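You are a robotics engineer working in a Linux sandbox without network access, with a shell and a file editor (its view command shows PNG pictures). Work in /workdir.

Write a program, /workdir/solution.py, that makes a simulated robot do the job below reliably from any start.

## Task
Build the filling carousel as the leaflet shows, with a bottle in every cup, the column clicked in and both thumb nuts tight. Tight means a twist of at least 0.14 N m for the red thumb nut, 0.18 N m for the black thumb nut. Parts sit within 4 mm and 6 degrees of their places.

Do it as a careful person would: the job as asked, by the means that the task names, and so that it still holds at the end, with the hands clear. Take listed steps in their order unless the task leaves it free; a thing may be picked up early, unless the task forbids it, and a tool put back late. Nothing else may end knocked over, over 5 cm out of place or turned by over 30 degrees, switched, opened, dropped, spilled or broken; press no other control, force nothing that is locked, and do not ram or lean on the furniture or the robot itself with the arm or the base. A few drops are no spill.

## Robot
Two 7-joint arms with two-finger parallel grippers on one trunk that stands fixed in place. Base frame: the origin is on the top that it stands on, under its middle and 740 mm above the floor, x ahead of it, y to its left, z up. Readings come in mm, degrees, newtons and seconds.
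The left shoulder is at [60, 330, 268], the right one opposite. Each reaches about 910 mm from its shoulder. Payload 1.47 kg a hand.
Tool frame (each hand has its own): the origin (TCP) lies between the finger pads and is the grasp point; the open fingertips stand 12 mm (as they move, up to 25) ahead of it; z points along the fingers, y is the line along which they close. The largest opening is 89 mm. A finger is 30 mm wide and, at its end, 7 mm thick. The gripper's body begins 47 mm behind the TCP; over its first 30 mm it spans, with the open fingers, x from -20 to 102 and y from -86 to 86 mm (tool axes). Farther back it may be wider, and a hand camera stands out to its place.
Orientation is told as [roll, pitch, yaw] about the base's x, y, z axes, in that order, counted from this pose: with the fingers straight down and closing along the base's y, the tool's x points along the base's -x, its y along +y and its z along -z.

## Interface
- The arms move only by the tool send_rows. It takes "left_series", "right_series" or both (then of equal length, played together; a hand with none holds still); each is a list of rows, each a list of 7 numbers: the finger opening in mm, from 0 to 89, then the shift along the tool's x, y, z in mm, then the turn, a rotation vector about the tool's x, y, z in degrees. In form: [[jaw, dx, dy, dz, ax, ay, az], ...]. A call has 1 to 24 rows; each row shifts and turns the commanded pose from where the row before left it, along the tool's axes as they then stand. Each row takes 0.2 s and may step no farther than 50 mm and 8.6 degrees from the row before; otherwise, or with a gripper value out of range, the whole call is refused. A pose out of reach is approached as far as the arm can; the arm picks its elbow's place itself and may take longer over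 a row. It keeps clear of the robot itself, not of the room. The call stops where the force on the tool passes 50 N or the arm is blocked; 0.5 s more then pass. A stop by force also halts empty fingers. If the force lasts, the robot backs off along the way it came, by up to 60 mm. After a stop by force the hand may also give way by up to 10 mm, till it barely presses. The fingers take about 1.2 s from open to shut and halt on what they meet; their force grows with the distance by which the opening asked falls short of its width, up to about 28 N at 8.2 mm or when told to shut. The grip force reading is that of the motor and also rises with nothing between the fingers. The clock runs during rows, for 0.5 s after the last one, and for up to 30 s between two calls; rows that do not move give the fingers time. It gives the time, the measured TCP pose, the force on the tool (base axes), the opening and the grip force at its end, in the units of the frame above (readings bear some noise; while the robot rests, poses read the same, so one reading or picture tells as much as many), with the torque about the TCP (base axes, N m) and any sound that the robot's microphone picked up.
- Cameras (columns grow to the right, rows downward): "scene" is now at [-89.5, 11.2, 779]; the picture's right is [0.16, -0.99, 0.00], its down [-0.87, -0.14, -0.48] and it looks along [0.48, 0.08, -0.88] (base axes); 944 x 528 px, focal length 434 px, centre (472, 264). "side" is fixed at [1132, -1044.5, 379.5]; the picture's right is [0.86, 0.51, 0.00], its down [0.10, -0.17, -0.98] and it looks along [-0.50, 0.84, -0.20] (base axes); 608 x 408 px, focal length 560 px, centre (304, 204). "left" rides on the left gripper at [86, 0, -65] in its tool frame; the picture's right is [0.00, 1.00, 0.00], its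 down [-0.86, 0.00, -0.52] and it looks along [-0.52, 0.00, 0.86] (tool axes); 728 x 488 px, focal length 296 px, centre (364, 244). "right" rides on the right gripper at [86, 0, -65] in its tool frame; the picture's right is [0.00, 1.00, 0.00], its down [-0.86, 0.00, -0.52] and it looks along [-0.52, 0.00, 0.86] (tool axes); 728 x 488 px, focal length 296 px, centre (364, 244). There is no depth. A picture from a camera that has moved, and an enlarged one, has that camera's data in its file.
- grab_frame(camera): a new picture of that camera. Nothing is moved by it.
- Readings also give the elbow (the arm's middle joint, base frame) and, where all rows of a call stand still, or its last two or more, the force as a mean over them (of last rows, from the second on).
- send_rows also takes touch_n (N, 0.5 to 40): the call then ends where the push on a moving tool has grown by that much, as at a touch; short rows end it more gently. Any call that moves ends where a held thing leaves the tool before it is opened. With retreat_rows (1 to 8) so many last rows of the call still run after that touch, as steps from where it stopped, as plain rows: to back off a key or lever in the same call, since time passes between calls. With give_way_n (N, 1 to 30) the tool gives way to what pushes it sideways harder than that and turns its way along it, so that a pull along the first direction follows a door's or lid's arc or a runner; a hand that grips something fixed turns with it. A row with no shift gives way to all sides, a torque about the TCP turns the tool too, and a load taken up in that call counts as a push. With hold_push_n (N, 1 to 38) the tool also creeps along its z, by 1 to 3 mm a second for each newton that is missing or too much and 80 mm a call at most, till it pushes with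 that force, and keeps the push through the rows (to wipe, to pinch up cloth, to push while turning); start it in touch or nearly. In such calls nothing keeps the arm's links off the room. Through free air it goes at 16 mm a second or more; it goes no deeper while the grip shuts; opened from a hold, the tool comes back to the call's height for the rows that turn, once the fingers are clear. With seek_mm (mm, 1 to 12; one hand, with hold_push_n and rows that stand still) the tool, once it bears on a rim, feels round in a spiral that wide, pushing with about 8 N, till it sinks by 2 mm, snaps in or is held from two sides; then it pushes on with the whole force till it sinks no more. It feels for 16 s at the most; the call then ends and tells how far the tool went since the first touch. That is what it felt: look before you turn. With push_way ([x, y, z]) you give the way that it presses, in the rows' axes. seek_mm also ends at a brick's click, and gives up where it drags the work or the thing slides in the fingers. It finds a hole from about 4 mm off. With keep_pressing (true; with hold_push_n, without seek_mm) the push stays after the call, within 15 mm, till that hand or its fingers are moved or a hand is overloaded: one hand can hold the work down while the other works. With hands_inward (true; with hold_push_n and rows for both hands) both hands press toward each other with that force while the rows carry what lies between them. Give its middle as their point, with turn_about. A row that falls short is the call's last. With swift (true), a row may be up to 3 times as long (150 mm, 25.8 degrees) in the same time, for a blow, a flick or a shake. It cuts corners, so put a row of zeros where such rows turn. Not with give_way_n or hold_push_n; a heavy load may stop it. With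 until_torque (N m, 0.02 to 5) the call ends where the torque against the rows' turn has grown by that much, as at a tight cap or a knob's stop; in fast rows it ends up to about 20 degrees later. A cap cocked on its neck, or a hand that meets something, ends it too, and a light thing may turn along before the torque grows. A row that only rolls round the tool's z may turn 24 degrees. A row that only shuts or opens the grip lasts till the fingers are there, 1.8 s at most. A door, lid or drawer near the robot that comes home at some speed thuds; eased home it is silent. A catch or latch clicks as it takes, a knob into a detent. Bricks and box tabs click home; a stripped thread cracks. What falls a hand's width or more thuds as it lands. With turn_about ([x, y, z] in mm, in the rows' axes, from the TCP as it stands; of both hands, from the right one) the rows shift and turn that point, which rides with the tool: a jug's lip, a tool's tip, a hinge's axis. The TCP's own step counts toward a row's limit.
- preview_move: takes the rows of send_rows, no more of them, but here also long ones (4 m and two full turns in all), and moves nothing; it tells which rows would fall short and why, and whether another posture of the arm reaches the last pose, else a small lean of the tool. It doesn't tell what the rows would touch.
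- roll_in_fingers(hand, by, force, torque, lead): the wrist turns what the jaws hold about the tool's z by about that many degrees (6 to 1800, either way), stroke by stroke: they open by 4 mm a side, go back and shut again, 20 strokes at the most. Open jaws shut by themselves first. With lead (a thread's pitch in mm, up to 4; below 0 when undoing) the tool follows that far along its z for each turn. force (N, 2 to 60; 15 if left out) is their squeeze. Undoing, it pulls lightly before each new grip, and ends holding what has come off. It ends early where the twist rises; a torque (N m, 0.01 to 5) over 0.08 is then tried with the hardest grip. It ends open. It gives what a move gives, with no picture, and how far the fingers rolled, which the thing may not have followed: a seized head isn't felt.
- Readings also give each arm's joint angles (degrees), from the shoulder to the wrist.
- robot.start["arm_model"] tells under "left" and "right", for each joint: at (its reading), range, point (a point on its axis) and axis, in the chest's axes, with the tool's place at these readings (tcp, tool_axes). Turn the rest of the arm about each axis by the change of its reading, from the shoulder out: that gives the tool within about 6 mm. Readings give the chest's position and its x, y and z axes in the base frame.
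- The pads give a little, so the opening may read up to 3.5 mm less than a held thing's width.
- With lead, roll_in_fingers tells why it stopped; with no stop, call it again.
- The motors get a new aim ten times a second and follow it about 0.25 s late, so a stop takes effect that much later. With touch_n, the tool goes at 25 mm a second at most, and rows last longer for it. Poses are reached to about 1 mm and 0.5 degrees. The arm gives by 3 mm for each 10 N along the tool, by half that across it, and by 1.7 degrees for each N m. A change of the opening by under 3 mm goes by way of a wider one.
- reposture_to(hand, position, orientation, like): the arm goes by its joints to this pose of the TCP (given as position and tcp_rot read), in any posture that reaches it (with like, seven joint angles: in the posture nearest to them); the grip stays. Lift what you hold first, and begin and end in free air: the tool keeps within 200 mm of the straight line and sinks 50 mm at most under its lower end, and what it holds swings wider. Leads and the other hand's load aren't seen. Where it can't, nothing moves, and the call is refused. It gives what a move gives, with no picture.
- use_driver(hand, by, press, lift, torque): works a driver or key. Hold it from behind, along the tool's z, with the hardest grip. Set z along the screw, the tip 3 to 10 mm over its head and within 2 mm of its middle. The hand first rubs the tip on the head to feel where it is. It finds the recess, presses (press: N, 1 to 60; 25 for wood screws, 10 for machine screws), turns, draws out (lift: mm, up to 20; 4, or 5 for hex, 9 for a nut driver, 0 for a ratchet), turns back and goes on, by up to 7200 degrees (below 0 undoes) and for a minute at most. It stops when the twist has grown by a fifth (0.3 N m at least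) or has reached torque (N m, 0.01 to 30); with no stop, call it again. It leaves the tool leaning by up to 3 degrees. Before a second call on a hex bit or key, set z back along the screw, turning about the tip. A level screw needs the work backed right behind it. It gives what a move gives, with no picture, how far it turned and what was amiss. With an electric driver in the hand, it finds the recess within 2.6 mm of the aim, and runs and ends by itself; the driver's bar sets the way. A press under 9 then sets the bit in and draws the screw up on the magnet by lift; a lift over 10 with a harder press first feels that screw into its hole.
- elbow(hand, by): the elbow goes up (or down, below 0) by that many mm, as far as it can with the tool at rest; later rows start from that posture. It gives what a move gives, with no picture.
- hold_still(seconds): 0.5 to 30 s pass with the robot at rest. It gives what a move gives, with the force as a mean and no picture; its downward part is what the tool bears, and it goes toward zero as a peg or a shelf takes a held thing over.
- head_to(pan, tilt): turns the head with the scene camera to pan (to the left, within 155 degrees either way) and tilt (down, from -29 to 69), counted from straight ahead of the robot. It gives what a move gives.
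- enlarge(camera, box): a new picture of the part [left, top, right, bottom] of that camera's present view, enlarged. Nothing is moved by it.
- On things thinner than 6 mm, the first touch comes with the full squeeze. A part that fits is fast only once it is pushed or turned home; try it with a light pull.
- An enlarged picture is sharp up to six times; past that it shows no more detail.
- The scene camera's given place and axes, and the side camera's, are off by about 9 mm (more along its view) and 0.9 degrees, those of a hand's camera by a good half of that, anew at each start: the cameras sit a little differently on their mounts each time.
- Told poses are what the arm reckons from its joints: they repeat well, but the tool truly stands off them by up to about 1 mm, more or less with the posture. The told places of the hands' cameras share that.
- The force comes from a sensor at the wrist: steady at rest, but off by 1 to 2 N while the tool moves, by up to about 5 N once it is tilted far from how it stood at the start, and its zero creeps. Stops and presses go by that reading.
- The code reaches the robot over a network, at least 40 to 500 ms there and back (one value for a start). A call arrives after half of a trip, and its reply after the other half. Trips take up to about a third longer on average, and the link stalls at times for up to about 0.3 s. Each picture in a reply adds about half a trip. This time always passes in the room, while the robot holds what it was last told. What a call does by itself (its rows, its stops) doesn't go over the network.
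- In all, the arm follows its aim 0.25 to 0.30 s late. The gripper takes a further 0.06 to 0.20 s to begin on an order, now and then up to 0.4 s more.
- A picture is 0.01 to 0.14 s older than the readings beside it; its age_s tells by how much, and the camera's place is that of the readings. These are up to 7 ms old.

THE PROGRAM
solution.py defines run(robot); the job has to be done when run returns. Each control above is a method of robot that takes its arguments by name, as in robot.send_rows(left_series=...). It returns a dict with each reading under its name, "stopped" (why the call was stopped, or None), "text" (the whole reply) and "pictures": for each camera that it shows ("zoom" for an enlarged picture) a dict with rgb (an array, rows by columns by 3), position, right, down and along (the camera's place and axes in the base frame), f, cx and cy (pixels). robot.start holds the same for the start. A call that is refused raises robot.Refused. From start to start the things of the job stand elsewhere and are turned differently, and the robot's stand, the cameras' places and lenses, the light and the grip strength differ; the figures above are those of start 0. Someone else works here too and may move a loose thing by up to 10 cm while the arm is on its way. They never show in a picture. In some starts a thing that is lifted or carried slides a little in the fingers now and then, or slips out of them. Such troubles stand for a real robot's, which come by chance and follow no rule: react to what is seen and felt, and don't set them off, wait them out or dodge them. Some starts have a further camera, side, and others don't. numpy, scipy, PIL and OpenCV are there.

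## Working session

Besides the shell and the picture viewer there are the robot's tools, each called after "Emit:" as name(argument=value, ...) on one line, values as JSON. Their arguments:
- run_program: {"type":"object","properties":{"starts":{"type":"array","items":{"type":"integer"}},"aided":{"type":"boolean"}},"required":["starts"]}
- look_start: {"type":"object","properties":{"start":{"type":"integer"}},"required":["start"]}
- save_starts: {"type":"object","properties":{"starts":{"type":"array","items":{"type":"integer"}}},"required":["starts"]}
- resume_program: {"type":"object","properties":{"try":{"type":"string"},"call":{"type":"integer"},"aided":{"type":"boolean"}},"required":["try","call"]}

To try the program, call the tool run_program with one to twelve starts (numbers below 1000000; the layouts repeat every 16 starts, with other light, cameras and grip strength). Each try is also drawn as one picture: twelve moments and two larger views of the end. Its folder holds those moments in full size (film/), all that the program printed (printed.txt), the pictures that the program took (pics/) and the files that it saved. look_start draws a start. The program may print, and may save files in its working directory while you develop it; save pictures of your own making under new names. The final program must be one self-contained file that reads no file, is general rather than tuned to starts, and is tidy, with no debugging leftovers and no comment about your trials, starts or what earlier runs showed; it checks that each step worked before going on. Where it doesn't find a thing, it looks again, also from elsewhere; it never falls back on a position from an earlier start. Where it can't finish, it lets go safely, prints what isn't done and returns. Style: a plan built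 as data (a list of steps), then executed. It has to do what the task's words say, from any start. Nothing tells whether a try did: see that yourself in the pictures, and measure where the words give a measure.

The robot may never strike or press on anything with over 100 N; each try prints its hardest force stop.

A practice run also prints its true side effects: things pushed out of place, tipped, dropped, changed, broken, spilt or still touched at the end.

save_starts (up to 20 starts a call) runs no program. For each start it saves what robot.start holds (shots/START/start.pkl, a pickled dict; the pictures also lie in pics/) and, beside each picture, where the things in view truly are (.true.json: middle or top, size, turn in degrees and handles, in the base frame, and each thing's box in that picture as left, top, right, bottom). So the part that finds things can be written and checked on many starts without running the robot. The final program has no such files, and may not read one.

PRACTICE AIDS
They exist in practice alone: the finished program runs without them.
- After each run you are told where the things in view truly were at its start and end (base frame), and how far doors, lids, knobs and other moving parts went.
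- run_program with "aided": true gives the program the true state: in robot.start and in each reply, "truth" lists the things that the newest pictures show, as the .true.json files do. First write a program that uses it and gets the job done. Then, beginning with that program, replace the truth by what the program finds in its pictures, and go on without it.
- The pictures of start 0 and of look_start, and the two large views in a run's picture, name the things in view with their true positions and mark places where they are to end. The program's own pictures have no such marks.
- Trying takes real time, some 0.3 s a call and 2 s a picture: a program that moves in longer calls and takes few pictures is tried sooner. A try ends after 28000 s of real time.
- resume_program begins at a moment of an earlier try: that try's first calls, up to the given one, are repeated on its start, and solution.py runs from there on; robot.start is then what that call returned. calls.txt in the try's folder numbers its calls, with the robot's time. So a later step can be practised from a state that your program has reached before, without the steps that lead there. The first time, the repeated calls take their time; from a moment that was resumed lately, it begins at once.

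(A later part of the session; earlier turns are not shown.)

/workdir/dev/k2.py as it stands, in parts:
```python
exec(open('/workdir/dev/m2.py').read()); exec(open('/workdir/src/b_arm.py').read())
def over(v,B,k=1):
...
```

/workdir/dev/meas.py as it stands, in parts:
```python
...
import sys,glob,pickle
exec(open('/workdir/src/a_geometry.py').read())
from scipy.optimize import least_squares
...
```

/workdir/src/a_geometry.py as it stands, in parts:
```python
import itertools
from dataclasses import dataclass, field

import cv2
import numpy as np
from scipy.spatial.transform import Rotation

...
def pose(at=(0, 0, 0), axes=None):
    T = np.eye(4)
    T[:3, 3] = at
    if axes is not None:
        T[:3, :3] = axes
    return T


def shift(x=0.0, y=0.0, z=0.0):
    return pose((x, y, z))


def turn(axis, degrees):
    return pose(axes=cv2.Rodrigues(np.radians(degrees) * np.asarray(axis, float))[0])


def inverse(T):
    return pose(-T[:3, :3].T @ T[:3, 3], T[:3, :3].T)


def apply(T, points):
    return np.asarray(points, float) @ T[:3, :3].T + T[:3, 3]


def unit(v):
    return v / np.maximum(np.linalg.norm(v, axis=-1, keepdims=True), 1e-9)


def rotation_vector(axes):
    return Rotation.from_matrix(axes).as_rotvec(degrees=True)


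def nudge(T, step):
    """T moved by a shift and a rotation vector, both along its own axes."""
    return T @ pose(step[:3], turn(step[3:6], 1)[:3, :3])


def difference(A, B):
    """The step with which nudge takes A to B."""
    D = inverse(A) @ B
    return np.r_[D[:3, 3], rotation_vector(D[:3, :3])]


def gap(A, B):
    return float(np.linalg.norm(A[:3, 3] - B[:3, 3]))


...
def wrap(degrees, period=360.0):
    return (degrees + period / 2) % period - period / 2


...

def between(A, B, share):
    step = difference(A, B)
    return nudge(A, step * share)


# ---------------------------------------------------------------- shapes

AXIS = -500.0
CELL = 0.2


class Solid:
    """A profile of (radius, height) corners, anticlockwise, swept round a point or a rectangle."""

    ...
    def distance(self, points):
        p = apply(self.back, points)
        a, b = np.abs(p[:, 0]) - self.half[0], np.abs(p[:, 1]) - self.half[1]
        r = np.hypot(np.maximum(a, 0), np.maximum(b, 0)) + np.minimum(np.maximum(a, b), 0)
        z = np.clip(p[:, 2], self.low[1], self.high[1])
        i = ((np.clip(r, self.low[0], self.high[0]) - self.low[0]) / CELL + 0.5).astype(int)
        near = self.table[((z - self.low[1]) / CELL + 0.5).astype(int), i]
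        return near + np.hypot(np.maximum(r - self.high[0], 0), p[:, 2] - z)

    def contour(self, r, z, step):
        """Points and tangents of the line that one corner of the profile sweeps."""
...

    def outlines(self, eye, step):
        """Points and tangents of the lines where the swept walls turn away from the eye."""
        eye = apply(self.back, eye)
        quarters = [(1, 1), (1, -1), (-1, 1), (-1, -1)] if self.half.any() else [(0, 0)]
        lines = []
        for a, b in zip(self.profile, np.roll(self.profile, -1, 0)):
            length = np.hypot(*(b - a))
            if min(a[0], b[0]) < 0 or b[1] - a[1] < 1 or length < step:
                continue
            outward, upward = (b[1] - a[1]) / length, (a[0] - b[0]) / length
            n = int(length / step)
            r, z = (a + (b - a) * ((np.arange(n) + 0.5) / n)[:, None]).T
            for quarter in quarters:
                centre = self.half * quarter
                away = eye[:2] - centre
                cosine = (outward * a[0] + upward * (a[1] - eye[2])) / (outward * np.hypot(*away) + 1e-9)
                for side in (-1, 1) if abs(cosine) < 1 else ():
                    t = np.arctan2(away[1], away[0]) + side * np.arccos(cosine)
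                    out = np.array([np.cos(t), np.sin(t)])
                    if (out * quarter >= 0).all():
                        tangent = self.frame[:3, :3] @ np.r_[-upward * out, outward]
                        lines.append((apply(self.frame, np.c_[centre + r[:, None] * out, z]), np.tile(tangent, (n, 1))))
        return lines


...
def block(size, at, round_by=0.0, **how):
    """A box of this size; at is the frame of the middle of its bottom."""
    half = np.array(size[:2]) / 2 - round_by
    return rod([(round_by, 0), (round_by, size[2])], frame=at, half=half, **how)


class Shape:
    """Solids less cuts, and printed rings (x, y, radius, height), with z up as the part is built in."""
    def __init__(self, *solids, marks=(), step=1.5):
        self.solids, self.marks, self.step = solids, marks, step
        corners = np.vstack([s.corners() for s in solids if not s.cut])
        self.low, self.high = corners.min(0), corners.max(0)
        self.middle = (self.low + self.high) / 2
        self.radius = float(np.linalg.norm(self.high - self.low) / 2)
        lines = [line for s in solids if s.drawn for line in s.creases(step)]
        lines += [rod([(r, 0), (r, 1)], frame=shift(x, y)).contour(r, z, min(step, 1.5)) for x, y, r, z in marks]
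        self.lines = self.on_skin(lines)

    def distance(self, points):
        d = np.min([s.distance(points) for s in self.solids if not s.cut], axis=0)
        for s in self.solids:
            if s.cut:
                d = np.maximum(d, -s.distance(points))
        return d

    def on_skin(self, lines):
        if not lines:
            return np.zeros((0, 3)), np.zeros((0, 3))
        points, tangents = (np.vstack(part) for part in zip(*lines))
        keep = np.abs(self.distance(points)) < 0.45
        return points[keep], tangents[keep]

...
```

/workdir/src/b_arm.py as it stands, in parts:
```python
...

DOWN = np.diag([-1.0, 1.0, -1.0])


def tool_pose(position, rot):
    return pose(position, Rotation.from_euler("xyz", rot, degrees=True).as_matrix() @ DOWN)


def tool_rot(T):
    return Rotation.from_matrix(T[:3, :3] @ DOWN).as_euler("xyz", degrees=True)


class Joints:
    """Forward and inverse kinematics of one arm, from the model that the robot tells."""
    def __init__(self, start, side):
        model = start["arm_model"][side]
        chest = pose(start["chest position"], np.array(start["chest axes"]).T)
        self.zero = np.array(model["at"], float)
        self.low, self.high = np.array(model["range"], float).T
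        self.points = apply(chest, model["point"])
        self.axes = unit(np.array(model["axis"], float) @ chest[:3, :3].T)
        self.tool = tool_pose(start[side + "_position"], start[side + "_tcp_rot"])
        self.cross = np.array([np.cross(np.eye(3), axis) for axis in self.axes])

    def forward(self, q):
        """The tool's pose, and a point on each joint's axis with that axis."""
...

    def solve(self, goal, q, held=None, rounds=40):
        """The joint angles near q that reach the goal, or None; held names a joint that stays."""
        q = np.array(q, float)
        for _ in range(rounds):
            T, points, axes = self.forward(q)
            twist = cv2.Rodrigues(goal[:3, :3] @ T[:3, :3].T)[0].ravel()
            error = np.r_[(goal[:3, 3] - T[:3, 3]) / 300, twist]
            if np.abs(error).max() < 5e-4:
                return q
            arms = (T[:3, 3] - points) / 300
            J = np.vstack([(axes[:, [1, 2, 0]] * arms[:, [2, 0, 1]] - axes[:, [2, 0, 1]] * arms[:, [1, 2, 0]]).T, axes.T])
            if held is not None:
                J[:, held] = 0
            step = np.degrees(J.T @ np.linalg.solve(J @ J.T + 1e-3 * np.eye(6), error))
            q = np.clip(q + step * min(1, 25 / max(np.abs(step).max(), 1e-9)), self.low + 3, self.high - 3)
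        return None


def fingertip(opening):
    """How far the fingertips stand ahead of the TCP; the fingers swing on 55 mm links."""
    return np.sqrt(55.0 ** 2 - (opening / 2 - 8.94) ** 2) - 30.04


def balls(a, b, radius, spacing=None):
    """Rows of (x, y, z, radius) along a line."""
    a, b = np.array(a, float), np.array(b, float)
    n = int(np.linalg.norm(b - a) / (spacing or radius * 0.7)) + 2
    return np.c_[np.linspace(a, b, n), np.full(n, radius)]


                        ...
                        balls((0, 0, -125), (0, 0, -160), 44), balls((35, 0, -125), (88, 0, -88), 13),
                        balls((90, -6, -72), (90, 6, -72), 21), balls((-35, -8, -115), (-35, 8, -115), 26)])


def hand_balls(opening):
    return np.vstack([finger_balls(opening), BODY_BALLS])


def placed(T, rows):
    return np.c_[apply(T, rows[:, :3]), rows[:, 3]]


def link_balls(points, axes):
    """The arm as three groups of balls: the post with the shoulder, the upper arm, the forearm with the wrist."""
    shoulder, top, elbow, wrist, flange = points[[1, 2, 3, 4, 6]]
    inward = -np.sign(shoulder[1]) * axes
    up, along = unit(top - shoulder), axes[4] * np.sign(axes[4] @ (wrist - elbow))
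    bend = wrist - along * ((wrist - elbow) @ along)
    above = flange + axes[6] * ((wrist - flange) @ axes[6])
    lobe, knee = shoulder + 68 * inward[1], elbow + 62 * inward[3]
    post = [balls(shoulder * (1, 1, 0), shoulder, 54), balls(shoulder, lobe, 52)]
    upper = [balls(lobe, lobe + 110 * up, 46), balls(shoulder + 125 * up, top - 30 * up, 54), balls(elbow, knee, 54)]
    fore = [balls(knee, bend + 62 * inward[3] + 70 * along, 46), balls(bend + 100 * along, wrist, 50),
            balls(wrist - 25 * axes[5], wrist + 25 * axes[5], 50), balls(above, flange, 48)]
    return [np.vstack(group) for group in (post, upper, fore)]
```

View /workdir/v/a.png

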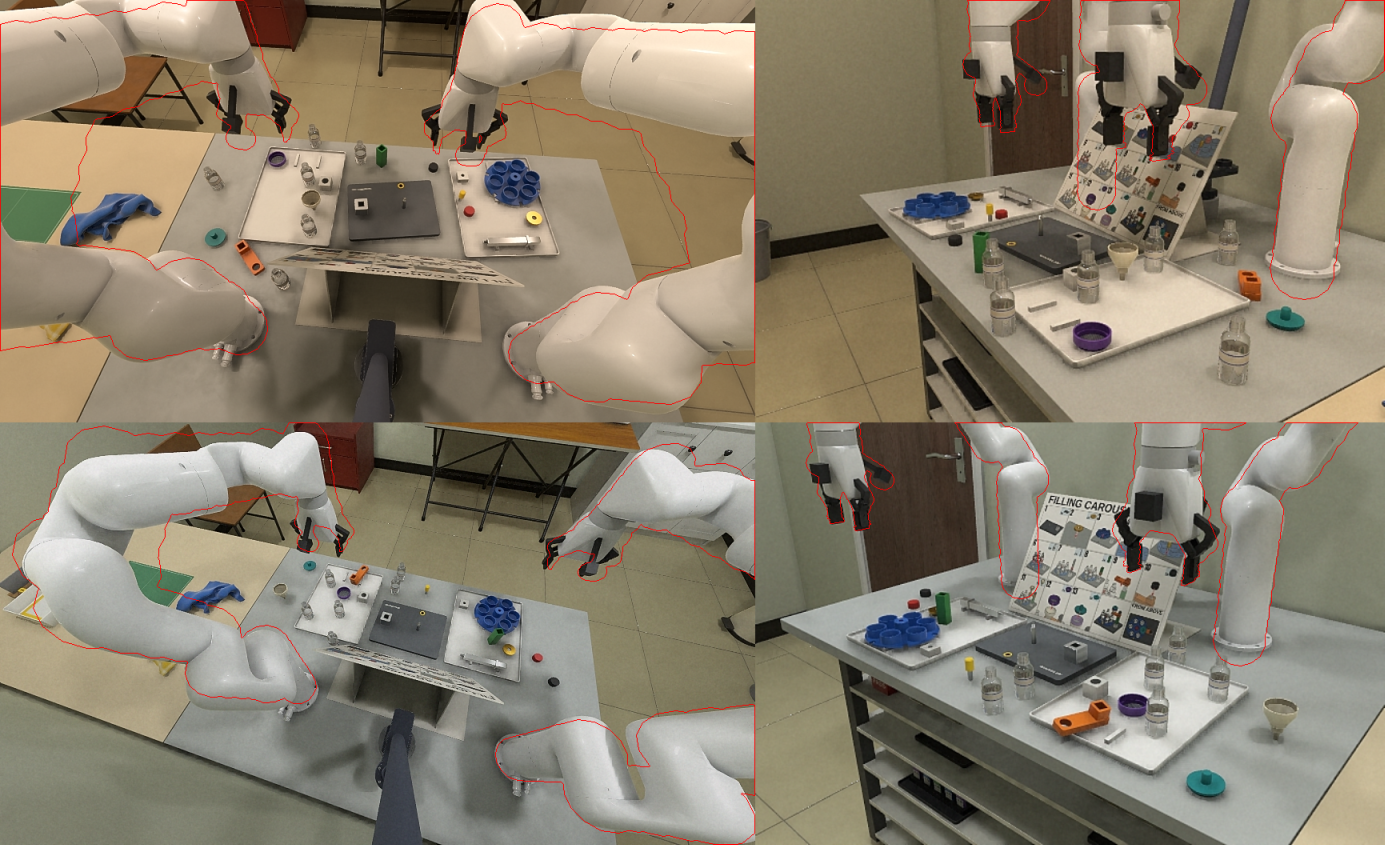

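View /workdir/v/b.png

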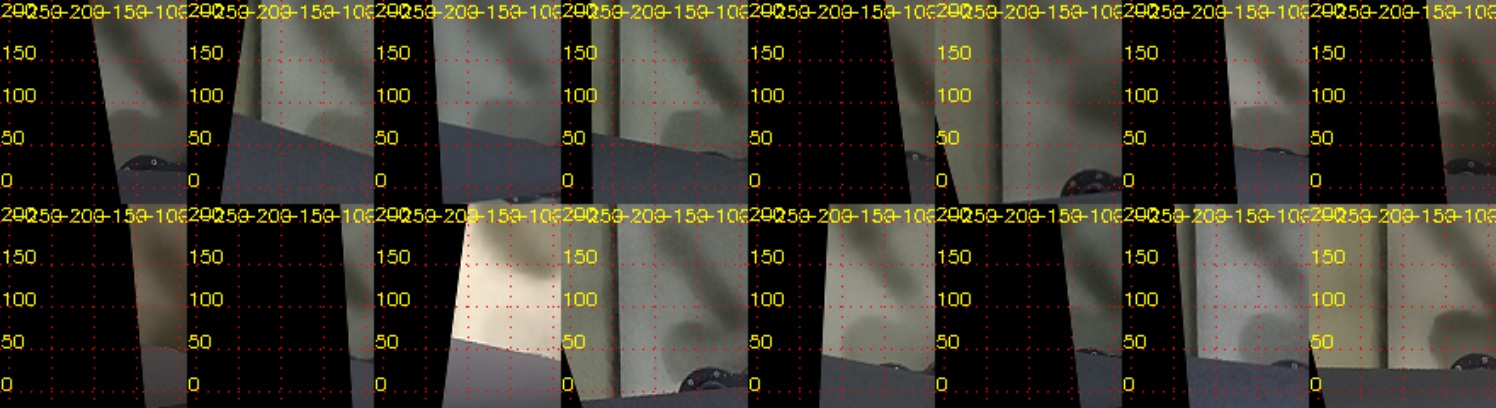

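```bash
cd /workdir; python3 - <<'EOF'
p='/workdir/src/a_geometry.py'; s=open(p).read()
s=s.replace("""        return near + np.hypot(np.maximum(r - self.high[0], 0), p[:, 2] - z)
""","""        beyond = np.hypot(np.maximum(r - self.high[0], 0), p[:, 2] - z)
        return np.where(beyond > 0, 3 + np.hypot(near - 3, beyond), near)
""")
s=s.replace("""    def outlines(self, eye, step):""","""    def skin(self, step):
        rings = []
        for a, b in zip(self.profile, np.roll(self.profile, -1, 0)):
            if min(a[0], b[0]) > AXIS:
                rings += list(np.linspace(a, b, int(np.hypot(*(b - a)) / step) + 2))
        return np.vstack([self.contour(r, z, step)[0] for r, z in np.unique(np.round(rings, 1), axis=0)])

    def outlines(self, eye, step):""")
s=s.replace("""        self.lines = self.on_skin(lines)
""","""        self.lines = self.on_skin(lines)
        skin = np.vstack([s.skin(4 * step) for s in solids if not s.cut])
        self.skin = skin[np.unique(np.round(skin / (2 * step)), axis=0, return_index=True)[1]]
""")
s=s.replace('''def between(A, B, share):
    step = difference(A, B)
    return nudge(A, step * share)
''','''def between(A, B, share):
    return nudge(A, difference(A, B) * share)


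def chain(start, goals, step, swing):
    """Poses along straight lines through the goals, at most step mm and swing degrees apart."""
    poses = []
    for A, B in zip([start, *goals], goals):
        whole = difference(A, B)
        n = max(1, int(np.ceil(max(np.linalg.norm(whole[:3]) / step, np.linalg.norm(whole[3:]) / swing))))
        poses += [nudge(A, whole * k / n) for k in range(1, n + 1)]
    return poses
''')
open(p,'w').write(s)
p='/workdir/src/b_arm.py'; s=open(p).read()
s=s[:s.index('    def solve(self')]+'''    def solve(self, goal, q, held=None, rounds=30):
        """The joint angles that reach the goal with the least motion from q, or None; held names a joint that stays."""
        q = np.array(q, float)
        for _ in range(rounds):
            T, points, axes = self.forward(q)
            twist = cv2.Rodrigues(goal[:3, :3] @ T[:3, :3].T)[0].ravel()
            error = np.r_[(goal[:3, 3] - T[:3, 3]) / 300, twist]
            if np.abs(error).max() < 1e-3:
                return q
            J = np.vstack([np.einsum("nij,nj->in", self.cross_of(axes), (T[:3, 3] - points) / 300), axes.T])
            if held is not None:
                J[:, held] = 0
            step = np.degrees(J.T @ np.linalg.solve(J @ J.T + 1e-3 * np.eye(6), error))
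            q += step * min(1, 30 / max(np.abs(step).max(), 1e-9))
        return None

    @staticmethod
    def cross_of(axes):
        return np.einsum("nk,kij->nij", axes, CROSS)

    def slack(self, q):
        """How far the nearest joint is from its end; the elbow is also kept off the straight."""
        return float(min((q - self.low).min(), (self.high - q).min(), q[3] - 22))

    def trace(self, q, poses):
        """The postures that the arm takes when it follows these poses from q, or None if it cannot."""
        postures = []
        for T in poses:
            last, q = q, self.solve(T, q, rounds=8)
            if q is None or np.abs(q - last).max() > 35 or self.slack(q) < min(7, self.slack(last) - 0.1):
                return None
            postures.append(q)
        return postures

    def postures(self, goal):
        """Postures with the elbow at several places that reach the goal."""
        toward = goal[:3, 3] - self.points[0]
        bearing = self.axes[0][2] * np.degrees(np.arctan2(toward[1], toward[0]))
        found = []
        for first, second, third in [(0, 15, 0), (-25, 30, 30), (-50, 45, 60), (30, 30, -35), (55, -45, -30),
                                     (55, -70, -60), (-90, 75, 90)]:
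            q = np.array([bearing + first, second, third, 115, 0, 70, 0], float)
            q[6] = self.roll_to(goal, q)
            q = self.solve(goal, q, held=2)
            if q is not None:
                q[::2] = wrap(q[::2])
                if self.slack(q) > 7:
                    found.append(q)
        return found

    def roll_to(self, goal, q):
        T, _, axes = self.forward(q)
        return float(np.degrees(np.arctan2(np.cross(T[:3, 0], goal[:3, 0]) @ axes[6], T[:3, 0] @ goal[:3, 0])))


'''+s[s.index('def fingertip'):]
s=s.replace("self.cross = np.array([np.cross(np.eye(3), axis) for axis in self.axes])","self.cross = self.cross_of(self.axes)")
s=s.replace("DOWN = np.diag([-1.0, 1.0, -1.0])\n","DOWN = np.diag([-1.0, 1.0, -1.0])\nCROSS = np.array([np.cross(np.eye(3), axis) for axis in np.eye(3)])\n")
s=s.replace("balls((-35, -8, -115), (-35, 8, -115), 26)","balls((-46, -6, -108), (-46, 6, -108), 30)")
s=s.replace("lobe, knee = shoulder + 68 * inward[1], elbow + 62 * inward[3]","lobe = shoulder - 68 * np.sign(shoulder[1]) * axes[1]").replace("    inward = -np.sign(shoulder[1]) * axes\n","")
s=s.replace("balls(elbow, knee, 54)]","\n             balls(elbow - 38 * axes[3], elbow + 38 * axes[3], 56)]").replace("54), \n","54),\n")
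s=s.replace("balls(knee, bend + 62 * inward[3] + 70 * along, 46), balls(bend + 100 * along, wrist, 50),\n            balls(wrist - 25 * axes[5], wrist + 25 * axes[5], 50), balls(above, flange, 48)]","balls(bend + 50 * along, wrist - 60 * along, 52)]\n    end = [balls(wrist - 25 * axes[5], wrist + 25 * axes[5], 50), balls(above, flange, 48)]")
s=s.replace("(post, upper, fore)]","(post, upper, fore, end)]").replace("as three groups of balls: the post with the shoulder, the upper arm, the forearm with the wrist.","as four groups of balls: the post with the shoulder, the upper arm, the forearm and the wrist.")
s=s.replace("""    a, b = np.array(a, float), np.array(b, float)
    n = int(np.linalg.norm(b - a) / (spacing or radius * 0.7)) + 2
    return np.c_[np.linspace(a, b, n), np.full(n, radius)]""","""    a, b = np.array([*a, radius], float), np.array([*b, radius], float)
    n = int(np.linalg.norm(b - a) / (spacing or radius * 0.7)) + 1
    return a + (b - a) * (np.arange(n + 1) / n)[:, None]""")
s=s.replace("def hand_balls(opening):","@lru_cache(maxsize=None)\ndef hand_balls(opening):")
s+='''

def apart(a, b):
    """The least room between two sets of balls."""
    return float((cdist(a[:, :3], b[:, :3]) - a[:, 3:] - b[:, 3]).min())
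'''
open(p,'w').write(s)
p='/workdir/src/a_geometry.py'; s=open(p).read()
s=s.replace("from dataclasses import dataclass, field\n","from dataclasses import dataclass, field\nfrom functools import lru_cache\n").replace("from scipy.spatial.transform","from scipy.spatial.distance import cdist\nfrom scipy.spatial.transform")
open(p,'w').write(s)
EOF
cat > src/e_scene.py <<'EOF'


# ---------------------------------------------------------------- what stands where

WALL_X = -172.0
HEAD_POST = balls((-50, 0, 0), (-115, 0, 800), 60)


class Trouble(Exception):
    """A step did not work out as planned."""


@dataclass(eq=False)
class Thing:
    kind: Kind
    pose: np.ndarray
    built: bool = False

    @property
    def middle(self):
        return apply(self.pose, self.kind.shape.middle)


class Scene:
    def __init__(self):
        self.things = []

    def all(self, kind):
        return [thing for thing in self.things if thing.kind is kind]

    def one(self, kind):
        return next(iter(self.all(kind)), None)

    def room(self, rows, skip=(), table=True):
        """The room between each ball and the nearest thing, the table or the wall; 40 mm at most."""
        points, radii = rows[:, :3], rows[:, 3]
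        room = np.minimum(points[:, 0] - WALL_X - radii, 40)
        if table:
            room = np.minimum(room, points[:, 2] - radii)
        low, high = points.min(0) - radii.max() - 40, points.max(0) + radii.max() + 40
        for thing in self.things:
            shape, middle = thing.kind.shape, thing.middle
            if thing in skip or (middle + shape.radius < low).any() or (middle - shape.radius > high).any():
                continue
            local = apply(inverse(thing.pose), points)
            near = np.maximum(local - shape.high, shape.low - local).max(1) - radii < room
            if near.any():
                room[near] = np.minimum(room[near], shape.distance(local[near]) - radii[near])
        return room

    def hides(self, points, eye, skip=()):
        """Which points lie behind some thing for this eye."""
        hidden = np.zeros(len(points), bool)
        way = unit(points - eye)
        for thing in self.things:
            if thing not in skip and len(points):
                shape, toward = thing.kind.shape, thing.middle - eye
                if toward @ toward - (way @ toward).max() ** 2 < shape.radius ** 2:
                    back = inverse(thing.pose)
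                    hidden |= shape.hides(apply(back, points), apply(back, eye), skin=-0.5, step=1.5)
        return hidden
EOF
cat > src/f_hand.py <<'EOF'


# ---------------------------------------------------------------- moving a hand

WIDE = 89.0
TRAVEL_ROOM = 12.0
LINK_ROOM = 6.0
CAMERA = pose((86, 0, -65), np.array([[0, 1, 0], [-0.8566, 0, -0.516], [-0.516, 0, 0.8566]]).T)


def upright(x, y, z, yaw):
    return tool_pose((x, y, z), (0, 0, yaw))


def raised(T, by):
    return shift(z=by) @ T


class Hand:
    def __init__(self, robot, side, scene):
        self.robot, self.side, self.scene = robot, side, scene
        self.sign = 1 if side == "left" else -1
        self.joints = Joints(robot.start, side)
        self.other = None
        self.mount = np.zeros(6)
        self.load = self.hold = None
        self.read(robot.start)
        self.aim, self.jaw = self.at, WIDE

    def read(self, reply):
        self.at = tool_pose(reply[self.side + "_position"], reply[self.side + "_tcp_rot"])
        self.q = np.array(reply[self.side + "_joint angles"], float)
        self.width = float(reply[self.side + "_width"])
        self.force = np.array(reply[self.side + "_force"], float)
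        return reply

    def call(self, control, **arguments):
        """Runs a control that takes this hand by name and may leave it anywhere."""
        reply = self.read(getattr(self.robot, control)(hand=self.side, **arguments))
        self.aim = self.at
        return reply

    def send(self, rows, **options):
        return self.read(self.robot.send_rows(**{self.side + "_series": [[float(v) for v in row] for row in rows]}, **options))

    def move(self, *goals, step=45.0, swing=8.4, **options):
        """Goes along straight lines through the goals; gives the last reply."""
        poses, last = [], self.aim
        for goal in goals:
            poses += [last] * bool(poses) + chain(last, [goal], step, swing)
            last = goal
        for first in range(0, len(poses), 24):
            part = poses[first:first + 24]
            reply = self.send([[self.jaw, *difference(A, B)] for A, B in zip([self.aim, *part], part)], **options)
            off = difference(part[-1], self.at)
            strayed = np.linalg.norm(off[:3]) > 2.5 or np.linalg.norm(off[3:]) > 1.5
            self.aim = self.at if strayed or reply["stopped"] else nudge(part[-1], 0.25 * off)
            if reply["stopped"]:
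                break
        return reply

    def go(self, *goals, **how):
        """A move that has to arrive."""
        reply = self.move(*goals, **how)
        if reply["stopped"] or gap(self.at, goals[-1]) > 5:
            raise Trouble(f"the {self.side} hand did not get there ({reply['stopped'] or 'out of reach'})")

    def open(self, opening):
        self.jaw = float(np.clip(opening, 0, WIDE))
        return self.send([[self.jaw, 0, 0, 0, 0, 0, 0]])

    def look(self, at=None, radius=None):
        """A picture from this hand, enlarged round a point where one is given."""
        if at is None:
            return View(self.robot.grab_frame(camera=self.side)["pictures"][self.side], self)
        full = self.robot.start["pictures"][self.side]
        return View(enlarged(self.robot, self.side, full, nudge(self.at @ CAMERA, self.mount), at, radius), self)

    # ---- room

    def body(self):
        T, points, axes = self.joints.forward(self.q)
        return np.vstack([*link_balls(points, axes), placed(T, hand_balls(round(self.width))[::4])])

    def tool_balls(self, opening=None, load=None, hold=None):
        """The hand, with what it holds or is to hold, in the tool's frame."""
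        load, hold = (self.load, self.hold) if load is None else (load, hold)
        rows = hand_balls(round(max(self.width, self.jaw) if opening is None else opening))
        if load is None:
            return rows
        skin = apply(hold, load.kind.shape.skin)
        return np.vstack([rows, np.c_[skin, np.zeros(len(skin))]])

    def link_room(self, postures, tool):
        """The room of the links among the things, and of the arm to itself and to the other arm."""
        fixed = np.vstack([self.other.body(), HEAD_POST])
        coarse = np.vstack([tool[tool[:, 3] > 10], tool[tool[:, 3] <= 10][::8]])
        room, moving = 40.0, []
        for q in postures:
            T, points, axes = self.joints.forward(q)
            post, upper, fore, wrist = link_balls(points, axes)
            hand = placed(T, coarse)
            moving += [upper, fore, wrist]
            room = min(room, apart(np.vstack([upper, fore, wrist, hand]), fixed) - 15,
                       apart(np.vstack([fore, wrist, hand]), post), apart(np.vstack([wrist, hand]), upper),
                       apart(hand, fore))
        return min(room, float(self.scene.room(np.vstack(moving)).min()) - 6)

    def tool_room(self, poses, tool, skip=()):
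        """The least room of the hand at each of these poses."""
        rows = np.vstack([placed(T, tool) for T in poses])
        return self.scene.room(rows, (self.load, *skip)).reshape(len(poses), -1).min(1)

    def passes(self, poses, postures, tool, skip=()):
        """Whether a way is free; near its ends it may be as tight as the ends themselves."""
        rooms = self.tool_room(poses, tool, skip)
        places = np.array([T[:3, 3] for T in poses])
        need = np.full(len(poses), TRAVEL_ROOM)
        for end in (0, -1):
            need = np.minimum(need, rooms[end] - 1.5 + 0.1 * np.linalg.norm(places - places[end], axis=1))
        ends = self.link_room(postures[:1], tool)
        return (rooms >= need).all() and self.link_room(postures[::2] + postures[-1:], tool) >= min(LINK_ROOM, ends - 2)

    # ---- ways

    def line(self, q, goals, tool, skip=()):
        """The posture at the end of straight lines through the goals, or None where they are not free."""
        start = self.joints.forward(q)[0]
        poses = chain(start, goals, 18, 8)
        postures = self.joints.trace(q, poses)
        if postures and self.passes([start, *poses], [q, *postures], tool, skip):
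            return postures[-1]
        return None

    def arches(self, start, goal):
        """Ways over the things between two poses, lowest first, turning either way round."""
        whole = rotation_vector(goal[:3, :3] @ start[:3, :3].T)
        spins = [0] if abs(whole[2]) < 30 else [0, -360 * np.sign(whole[2])]
        opening = np.array([400, 250 * self.sign, 0])
        lowest = max(start[2, 3], goal[2, 3])
        for detour in (False, True):
            for height in lowest + np.array([0, 30, 60, 100, 150]):
                A, B = raised(start, height - start[2, 3]), raised(goal, height - goal[2, 3])
                for spin in spins:
                    middles = [pose(between(A, B, s)[:3, 3], (turn(Z, spin * s) @ between(A, B, s))[:3, :3]) for s in (1 / 3, 2 / 3)]
                    if detour:
                        middles = [pose((T[:3, 3] + opening + height * Z) / 2, T[:3, :3]) for T in middles]
                    way = [start, *([] if detour else [A]), *(middles if spin or detour else []), B, goal]
                    yield [T for before, T in zip(way, way[1:]) if np.abs(T - before).max() > 0.01] or [goal]

    def arch(self, q, goal, tool, then=(), skip=()):
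        """The first free way of straight lines from q to the goal after which the arm can go on through then."""
        start = self.joints.forward(q)[0]
        for way in self.arches(start, goal):
            end = self.line(q, way, tool, skip)
            if end is not None and self.can_go_on(end, then, tool):
                return way
        return None

    def can_go_on(self, q, then, tool):
        postures = self.joints.trace(q, chain(self.joints.forward(q)[0], then, 40, 8)) if then else [q]
        return bool(postures) and self.link_room([q, *postures[1::2], postures[-1]], tool) >= LINK_ROOM

    def postures(self, goal, tool, then=()):
        """The postures at the goal from which the arm can go on through then, best first."""
        def cost(q):
            return (-min(self.link_room([q], tool), 25) - 0.5 * min(self.joints.slack(q), 30)
                    + 0.04 * np.abs(q - self.q).sum() + 0.04 * abs(q[2]))
        return (q for q in sorted(self.joints.postures(goal), key=cost) if self.can_go_on(q, then, tool))

    def swings_free(self, way, tool):
        for a, b in zip(way, way[1:]):
            postures = list(np.linspace(a, b, int(np.abs(b - a).max() / 4) + 2))
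            if not self.passes([self.joints.forward(q)[0] for q in postures], postures, tool):
                return False
        return True

    def swing_way(self, q, tool):
        """Postures through which the joints can turn from where they are to q."""
        def above(q, height):
            T = self.joints.forward(q)[0]
            return self.joints.solve(raised(T, max(height - T[2, 3], 30)), q)

        def outward(q):
            return self.joints.solve(pose((400, 300 * self.sign, 320), self.joints.forward(q)[0][:3, :3]), q)

        def stops(q):
            return [[]] + [[v] for v in (above(q, 230), above(q, 330), outward(q)) if v is not None and self.joints.slack(v) > 3]

        ways = [[self.q, *a, *b, q] for a in stops(self.q) for b in stops(q)]
        ways.sort(key=lambda way: np.abs(np.diff(way, axis=0)).sum() + 30 * len(way))
        return next((way[1:] for way in ways if self.swings_free(way, tool)), None)

    def travel(self, goal, then=(), posture=None):
        """Takes the hand to the goal through free air, in a posture from which it can go on through then."""
        tool = self.tool_balls()
        near = gap(self.at, goal) < 150 and np.linalg.norm(difference(self.at, goal)[3:]) < 100
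        way = self.arch(self.q, goal, tool, then) if self.load or (near and posture is None) else None
        if way:
            return self.go(*way, step=35 if self.load else 48)
        for q in itertools.chain([] if posture is None else [posture], self.postures(goal, tool, then)):
            way = self.swing_way(q, tool)
            if way:
                return self.swing(way, goal)
        way = self.arch(self.q, goal, tool, then)
        if not way:
            raise Trouble(f"the {self.side} hand has no free way")
        self.go(*way)

    def swing(self, way, goal):
        """Turns the joints through these postures, in pieces short enough to stay on the checked way."""
        pieces = [q for a, b in zip([self.q, *way], way)
                  for q in np.linspace(a, b, int(np.abs((b - a) * (1, 1, 1, 1, 0.7, 0.7, 0.4)).max() / 50) + 2)[1:]]
        for q in pieces:
            T = goal if q is pieces[-1] else self.joints.forward(q)[0]
            try:
                reply = self.call("reposture_to", position=T[:3, 3].tolist(), orientation=tool_rot(T).tolist(), like=q.tolist())
            except self.robot.Refused as refusal:
                raise Trouble(f"the {self.side} arm cannot take that posture ({refusal})")
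            if reply["stopped"] or gap(self.at, T) > 5:
                raise Trouble(f"the {self.side} arm did not get there ({reply['stopped'] or 'out of reach'})")
            self.aim = T

    def park(self):
        goal = upright(400, 470 * self.sign, 300, 90 * self.sign)
        if gap(self.at, goal) > 20:
            self.travel(goal)
EOF
cat > dev/t_survey.py <<'EOF'
import pickle,time
def run(robot):
    scene=Scene(); L,R=Hand(robot,'left',scene),Hand(robot,'right',scene); L.other,R.other=R,L
    scene.things.append(Thing(Kind('x',Shape(block((230,520,275),shift(190,0,0)),step=20)),np.eye(4)))
    scene.things.append(Thing(Kind('x',Shape(block((600,1200,100),shift(400,0,0)),step=40)),np.eye(4)))
    pics=[]; truth=robot.start.get('truth'); t0=time.process_time()
    def grab(h,tag):
        p=robot.grab_frame(camera=h.side)['pictures'][h.side]; pics.append((h.side,tag,p,h.q))
    for h in (L,R): h.go(raised(h.at,max(340-h.at[2,3],5)))
    R.park()
    for h in (L,R):
        s=h.sign
        for x,y,yaw in [(360,330,0),(400,230,90),(340,450,180),(400,430,270),(520,380,180)]:
            h.travel(upright(x,y*s,340,yaw*s)); grab(h,'survey')
        for yaw,z in [(180,240),(270,190),(90,190),(0,240)]:
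            h.travel(upright(440,10,z,yaw*s)); grab(h,'base')
        h.park()
    robot.head_to(pan=0,tilt=62)
    pics.append(('scene','scene',robot.grab_frame(camera='scene')['pictures']['scene'],None))
    pickle.dump(dict(pics=pics,q=(L.q,R.q)),open('survey.pkl','wb')); print('cpu',time.process_time()-t0)
EOF
cat > dev/stub.py <<'EOF'
@dataclass(eq=False)
class Kind:
    name: str
    shape: Shape
EOF
cat src/a_geometry.py src/b_arm.py dev/stub.py src/e_scene.py src/f_hand.py dev/t_survey.py > solution.py
cat > dev/mock.py <<'EOF'
# kinematic stand-in for the robot, for dry runs of the motion code
import pickle,numpy as np
class Mock:
    class Refused(Exception): pass
    def __init__(s,G,n):
        s.G=G; s.start=pickle.load(open(f'/workdir/shots/{n}/start.pkl','rb')); s.d=dict(s.start); s.K={h:G['Joints'](s.start,h) for h in('left','right')}; s.calls=0; s.log=[]
    def setq(s,h,q):
        T=s.K[h].forward(q)[0]; s.d[h+'_joint angles']=list(q); s.d[h+'_position']=list(T[:3,3]); s.d[h+'_tcp_rot']=list(s.G['tool_rot'](T)); s.calls+=1; return dict(s.d)
    def send_rows(s,left_series=None,right_series=None,**k):
        h='left' if left_series else 'right'; q=np.array(s.d[h+'_joint angles']); T=s.K[h].forward(q)[0]
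        for r in left_series or right_series:
            assert np.linalg.norm(r[1:4])<=50 and (np.linalg.norm(r[4:])<=8.6),r
            T=s.G['nudge'](T,np.array(r[1:])); q=s.K[h].solve(T,q); s.d[h+'_width']=r[0]
        s.log.append(('rows',h,len(left_series or right_series),np.round(q).tolist())); return s.setq(h,q)
    def reposture_to(s,hand,position,orientation,like):
        s.log.append(('rep',hand,np.round(position).tolist(),np.round(like).tolist())); return s.setq(hand,s.K[hand].solve(s.G['tool_pose'](position,orientation),like))
    def grab_frame(s,camera): return dict(s.d)
    def head_to(s,**k): return dict(s.d)
EOF
cd /tmp; OMP_NUM_THREADS=1 python3 - <<'EOF'
G={}; exec(open('/workdir/solution.py').read(),G); exec(open('/workdir/dev/mock.py').read())
for n in range(16):
    m=Mock(G,n)
    try: G['run'](m)
    except Exception as e: print(n,repr(e),m.log[-1])
    if n==0:
        for l in m.log[:22]: print(l)
    print(n,m.calls,end=' ')
EOF
```

```text
0 Trouble('the right hand has no free way') ('rows', 'right', 3, [-30.0, 39.0, 56.0, 57.0, -32.0, 97.0, -165.0])
('rows', 'left', 1, [62.0, -50.0, -35.0, 129.0, -26.0, 95.0, -144.0])
('rows', 'right', 3, [-30.0, 39.0, 56.0, 57.0, -32.0, 97.0, -165.0])
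0 2 1 Trouble('the right hand has no free way') ('rows', 'right', 2, [67.0, -17.0, -36.0, 112.0, -10.0, 82.0, -147.0])
1 2 2 Trouble('the left hand has no free way') ('rows', 'left', 13, [48.0, -27.0, -25.0, 122.0, -11.0, 83.0, -63.0])
2 5 3 Trouble('the left hand has no free way') ('rows', 'left', 13, [48.0, -27.0, -24.0, 122.0, -11.0, 83.0, -63.0])
3 5 4 Trouble('the left hand has no free way') ('rows', 'left', 19, [37.0, -25.0, -16.0, 122.0, -7.0, 83.0, -67.0])
4 5 5 Trouble('the right hand has no free way') ('rows', 'right', 2, [-60.0, -32.0, 45.0, 118.0, 22.0, 87.0, 158.0])
5 2 6 Trouble('the left hand has no free way') ('rows', 'left', 13, [46.0, -27.0, -23.0, 122.0, -10.0, 83.0, -63.0])
6 5 7 Trouble('the left hand has no free way') ('rows', 'left', 11, [40.0, -26.0, -18.0, 122.0, -8.0, 83.0, -66.0])
7 7 8 Trouble('the right hand has no free way') ('rows', 'right', 3, [47.0, -10.0, -18.0, 108.0, -3.0, 81.0, -150.0])
8 2 9 Trouble('the left hand has no free way') ('rows', 'left', 13, [48.0, -27.0, -24.0, 122.0, -11.0, 83.0, -63.0])
9 5 10 Trouble('the right hand has no free way') ('rows', 'right', 1, [55.0, -22.0, -18.0, 119.0, -6.0, 82.0, -140.0])
10 2 11 Trouble('the left hand has no free way') ('rep', 'left', [400.0, 230.0, 340.0], [56.0, -29.0, -30.0, 122.0, -14.0, 84.0, -59.0])
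11 5 12 Trouble('the right hand has no free way') ('rows', 'right', 1, [54.0, -19.0, -16.0, 117.0, -5.0, 81.0, -140.0])
12 2 13 Trouble('the right hand has no free way') ('rows', 'right', 1, [29.0, 7.0, 11.0, 90.0, -1.0, 83.0, -141.0])
13 2 14 Trouble('the right hand has no free way') ('rows', 'right', 1, [25.0, 5.0, 13.0, 93.0, -1.0, 82.0, -142.0])
14 2 15 Trouble('the left hand has no free way') ('rep', 'left', [400.0, 230.0, 340.0], [56.0, -29.0, -30.0, 121.0, -14.0, 84.0, -60.0])
15 5 
```

```bash
cd /workdir && ls -la . src dev runs && wc -l src/* dev/*.py
```

```text
.:
total 72
drwxr-xr-x  9 agent agent  4096 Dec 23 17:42 .
drwxr-xr-x 22 root  root   4096 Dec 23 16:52 ..
drwxr-xr-x  2 agent agent  4096 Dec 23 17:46 dev
drwxr-xr-x  2 agent agent  4096 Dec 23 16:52 pics
drwxr-xr-x  9 agent agent  4096 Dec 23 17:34 runs
drwxr-xr-x 18 agent agent  4096 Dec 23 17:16 shots
-rw-r--r--  1 agent agent 32142 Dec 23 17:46 solution.py
drwxr-xr-x  2 agent agent  4096 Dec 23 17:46 src
drwxr-xr-x  3 agent agent  4096 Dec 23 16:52 start0
drwxr-xr-x  2 agent agent  4096 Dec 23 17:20 v

dev:
total 84
drwxr-xr-x 2 agent agent 4096 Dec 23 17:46 .
drwxr-xr-x 9 agent agent 4096 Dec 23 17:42 ..
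-rw-r--r-- 1 agent agent 2481 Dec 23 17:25 ba.py
-rw-r--r-- 1 agent agent  515 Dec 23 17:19 e1.py
-rw-r--r-- 1 agent agent 1430 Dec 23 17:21 e2.py
-rw-r--r-- 1 agent agent  714 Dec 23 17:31 k1.py
-rw-r--r-- 1 agent agent 1312 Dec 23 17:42 k2.py
-rw-r--r-- 1 agent agent 1228 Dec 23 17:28 m1.py
-rw-r--r-- 1 agent agent  466 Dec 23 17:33 m2.py
-rw-r--r-- 1 agent agent  697 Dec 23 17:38 m3.py
-rw-r--r-- 1 agent agent 3910 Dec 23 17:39 m4.py
-rw-r--r-- 1 agent agent 5431 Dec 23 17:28 meas.py
-rw-r--r-- 1 agent agent 3055 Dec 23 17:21 mini.py
-rw-r--r-- 1 agent agent 1336 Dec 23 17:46 mock.py
-rw-r--r-- 1 agent agent  858 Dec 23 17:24 mont.py
-rw-r--r-- 1 agent agent   64 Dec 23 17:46 stub.py
-rw-r--r-- 1 agent agent 1438 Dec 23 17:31 t_fine.py
-rw-r--r-- 1 agent agent 1591 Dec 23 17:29 t_null.py
-rw-r--r-- 1 agent agent 2224 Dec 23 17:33 t_show.py
-rw-r--r-- 1 agent agent 1162 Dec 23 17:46 t_survey.py

runs:
total 36
drwxr-xr-x 9 agent agent 4096 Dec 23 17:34 .
drwxr-xr-x 9 agent agent 4096 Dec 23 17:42 ..
drwxr-xr-x 4 agent agent 4096 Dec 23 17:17 002_start0
drwxr-xr-x 4 agent agent 4096 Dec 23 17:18 003_start0
drwxr-xr-x 4 agent agent 4096 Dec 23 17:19 004_start0
drwxr-xr-x 4 agent agent 4096 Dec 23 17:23 005_start0
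drwxr-xr-x 4 agent agent 4096 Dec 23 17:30 006_start0
drwxr-xr-x 4 agent agent 4096 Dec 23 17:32 007_start0
drwxr-xr-x 4 agent agent 4096 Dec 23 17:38 008_start0

src:
total 44
drwxr-xr-x 2 agent agent  4096 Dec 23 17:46 .
drwxr-xr-x 9 agent agent  4096 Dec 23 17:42 ..
-rw-r--r-- 1 agent agent 10565 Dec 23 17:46 a_geometry.py
-rw-r--r-- 1 agent agent  7010 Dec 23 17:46 b_arm.py
-rw-r--r-- 1 agent agent  2182 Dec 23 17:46 e_scene.py
-rw-r--r-- 1 agent agent 11159 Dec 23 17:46 f_hand.py
  249 src/a_geometry.py
  152 src/b_arm.py
   61 src/e_scene.py
  227 src/f_hand.py
   39 dev/ba.py
   13 dev/e1.py
   19 dev/e2.py
   10 dev/k1.py
   20 dev/k2.py
   16 dev/m1.py
    6 dev/m2.py
   10 dev/m3.py
   32 dev/m4.py
   86 dev/meas.py
   59 dev/mini.py
   18 dev/mock.py
   17 dev/mont.py
    4 dev/stub.py
   27 dev/t_fine.py
   24 dev/t_null.py
   27 dev/t_show.py
   20 dev/t_survey.py
 1136 total
```

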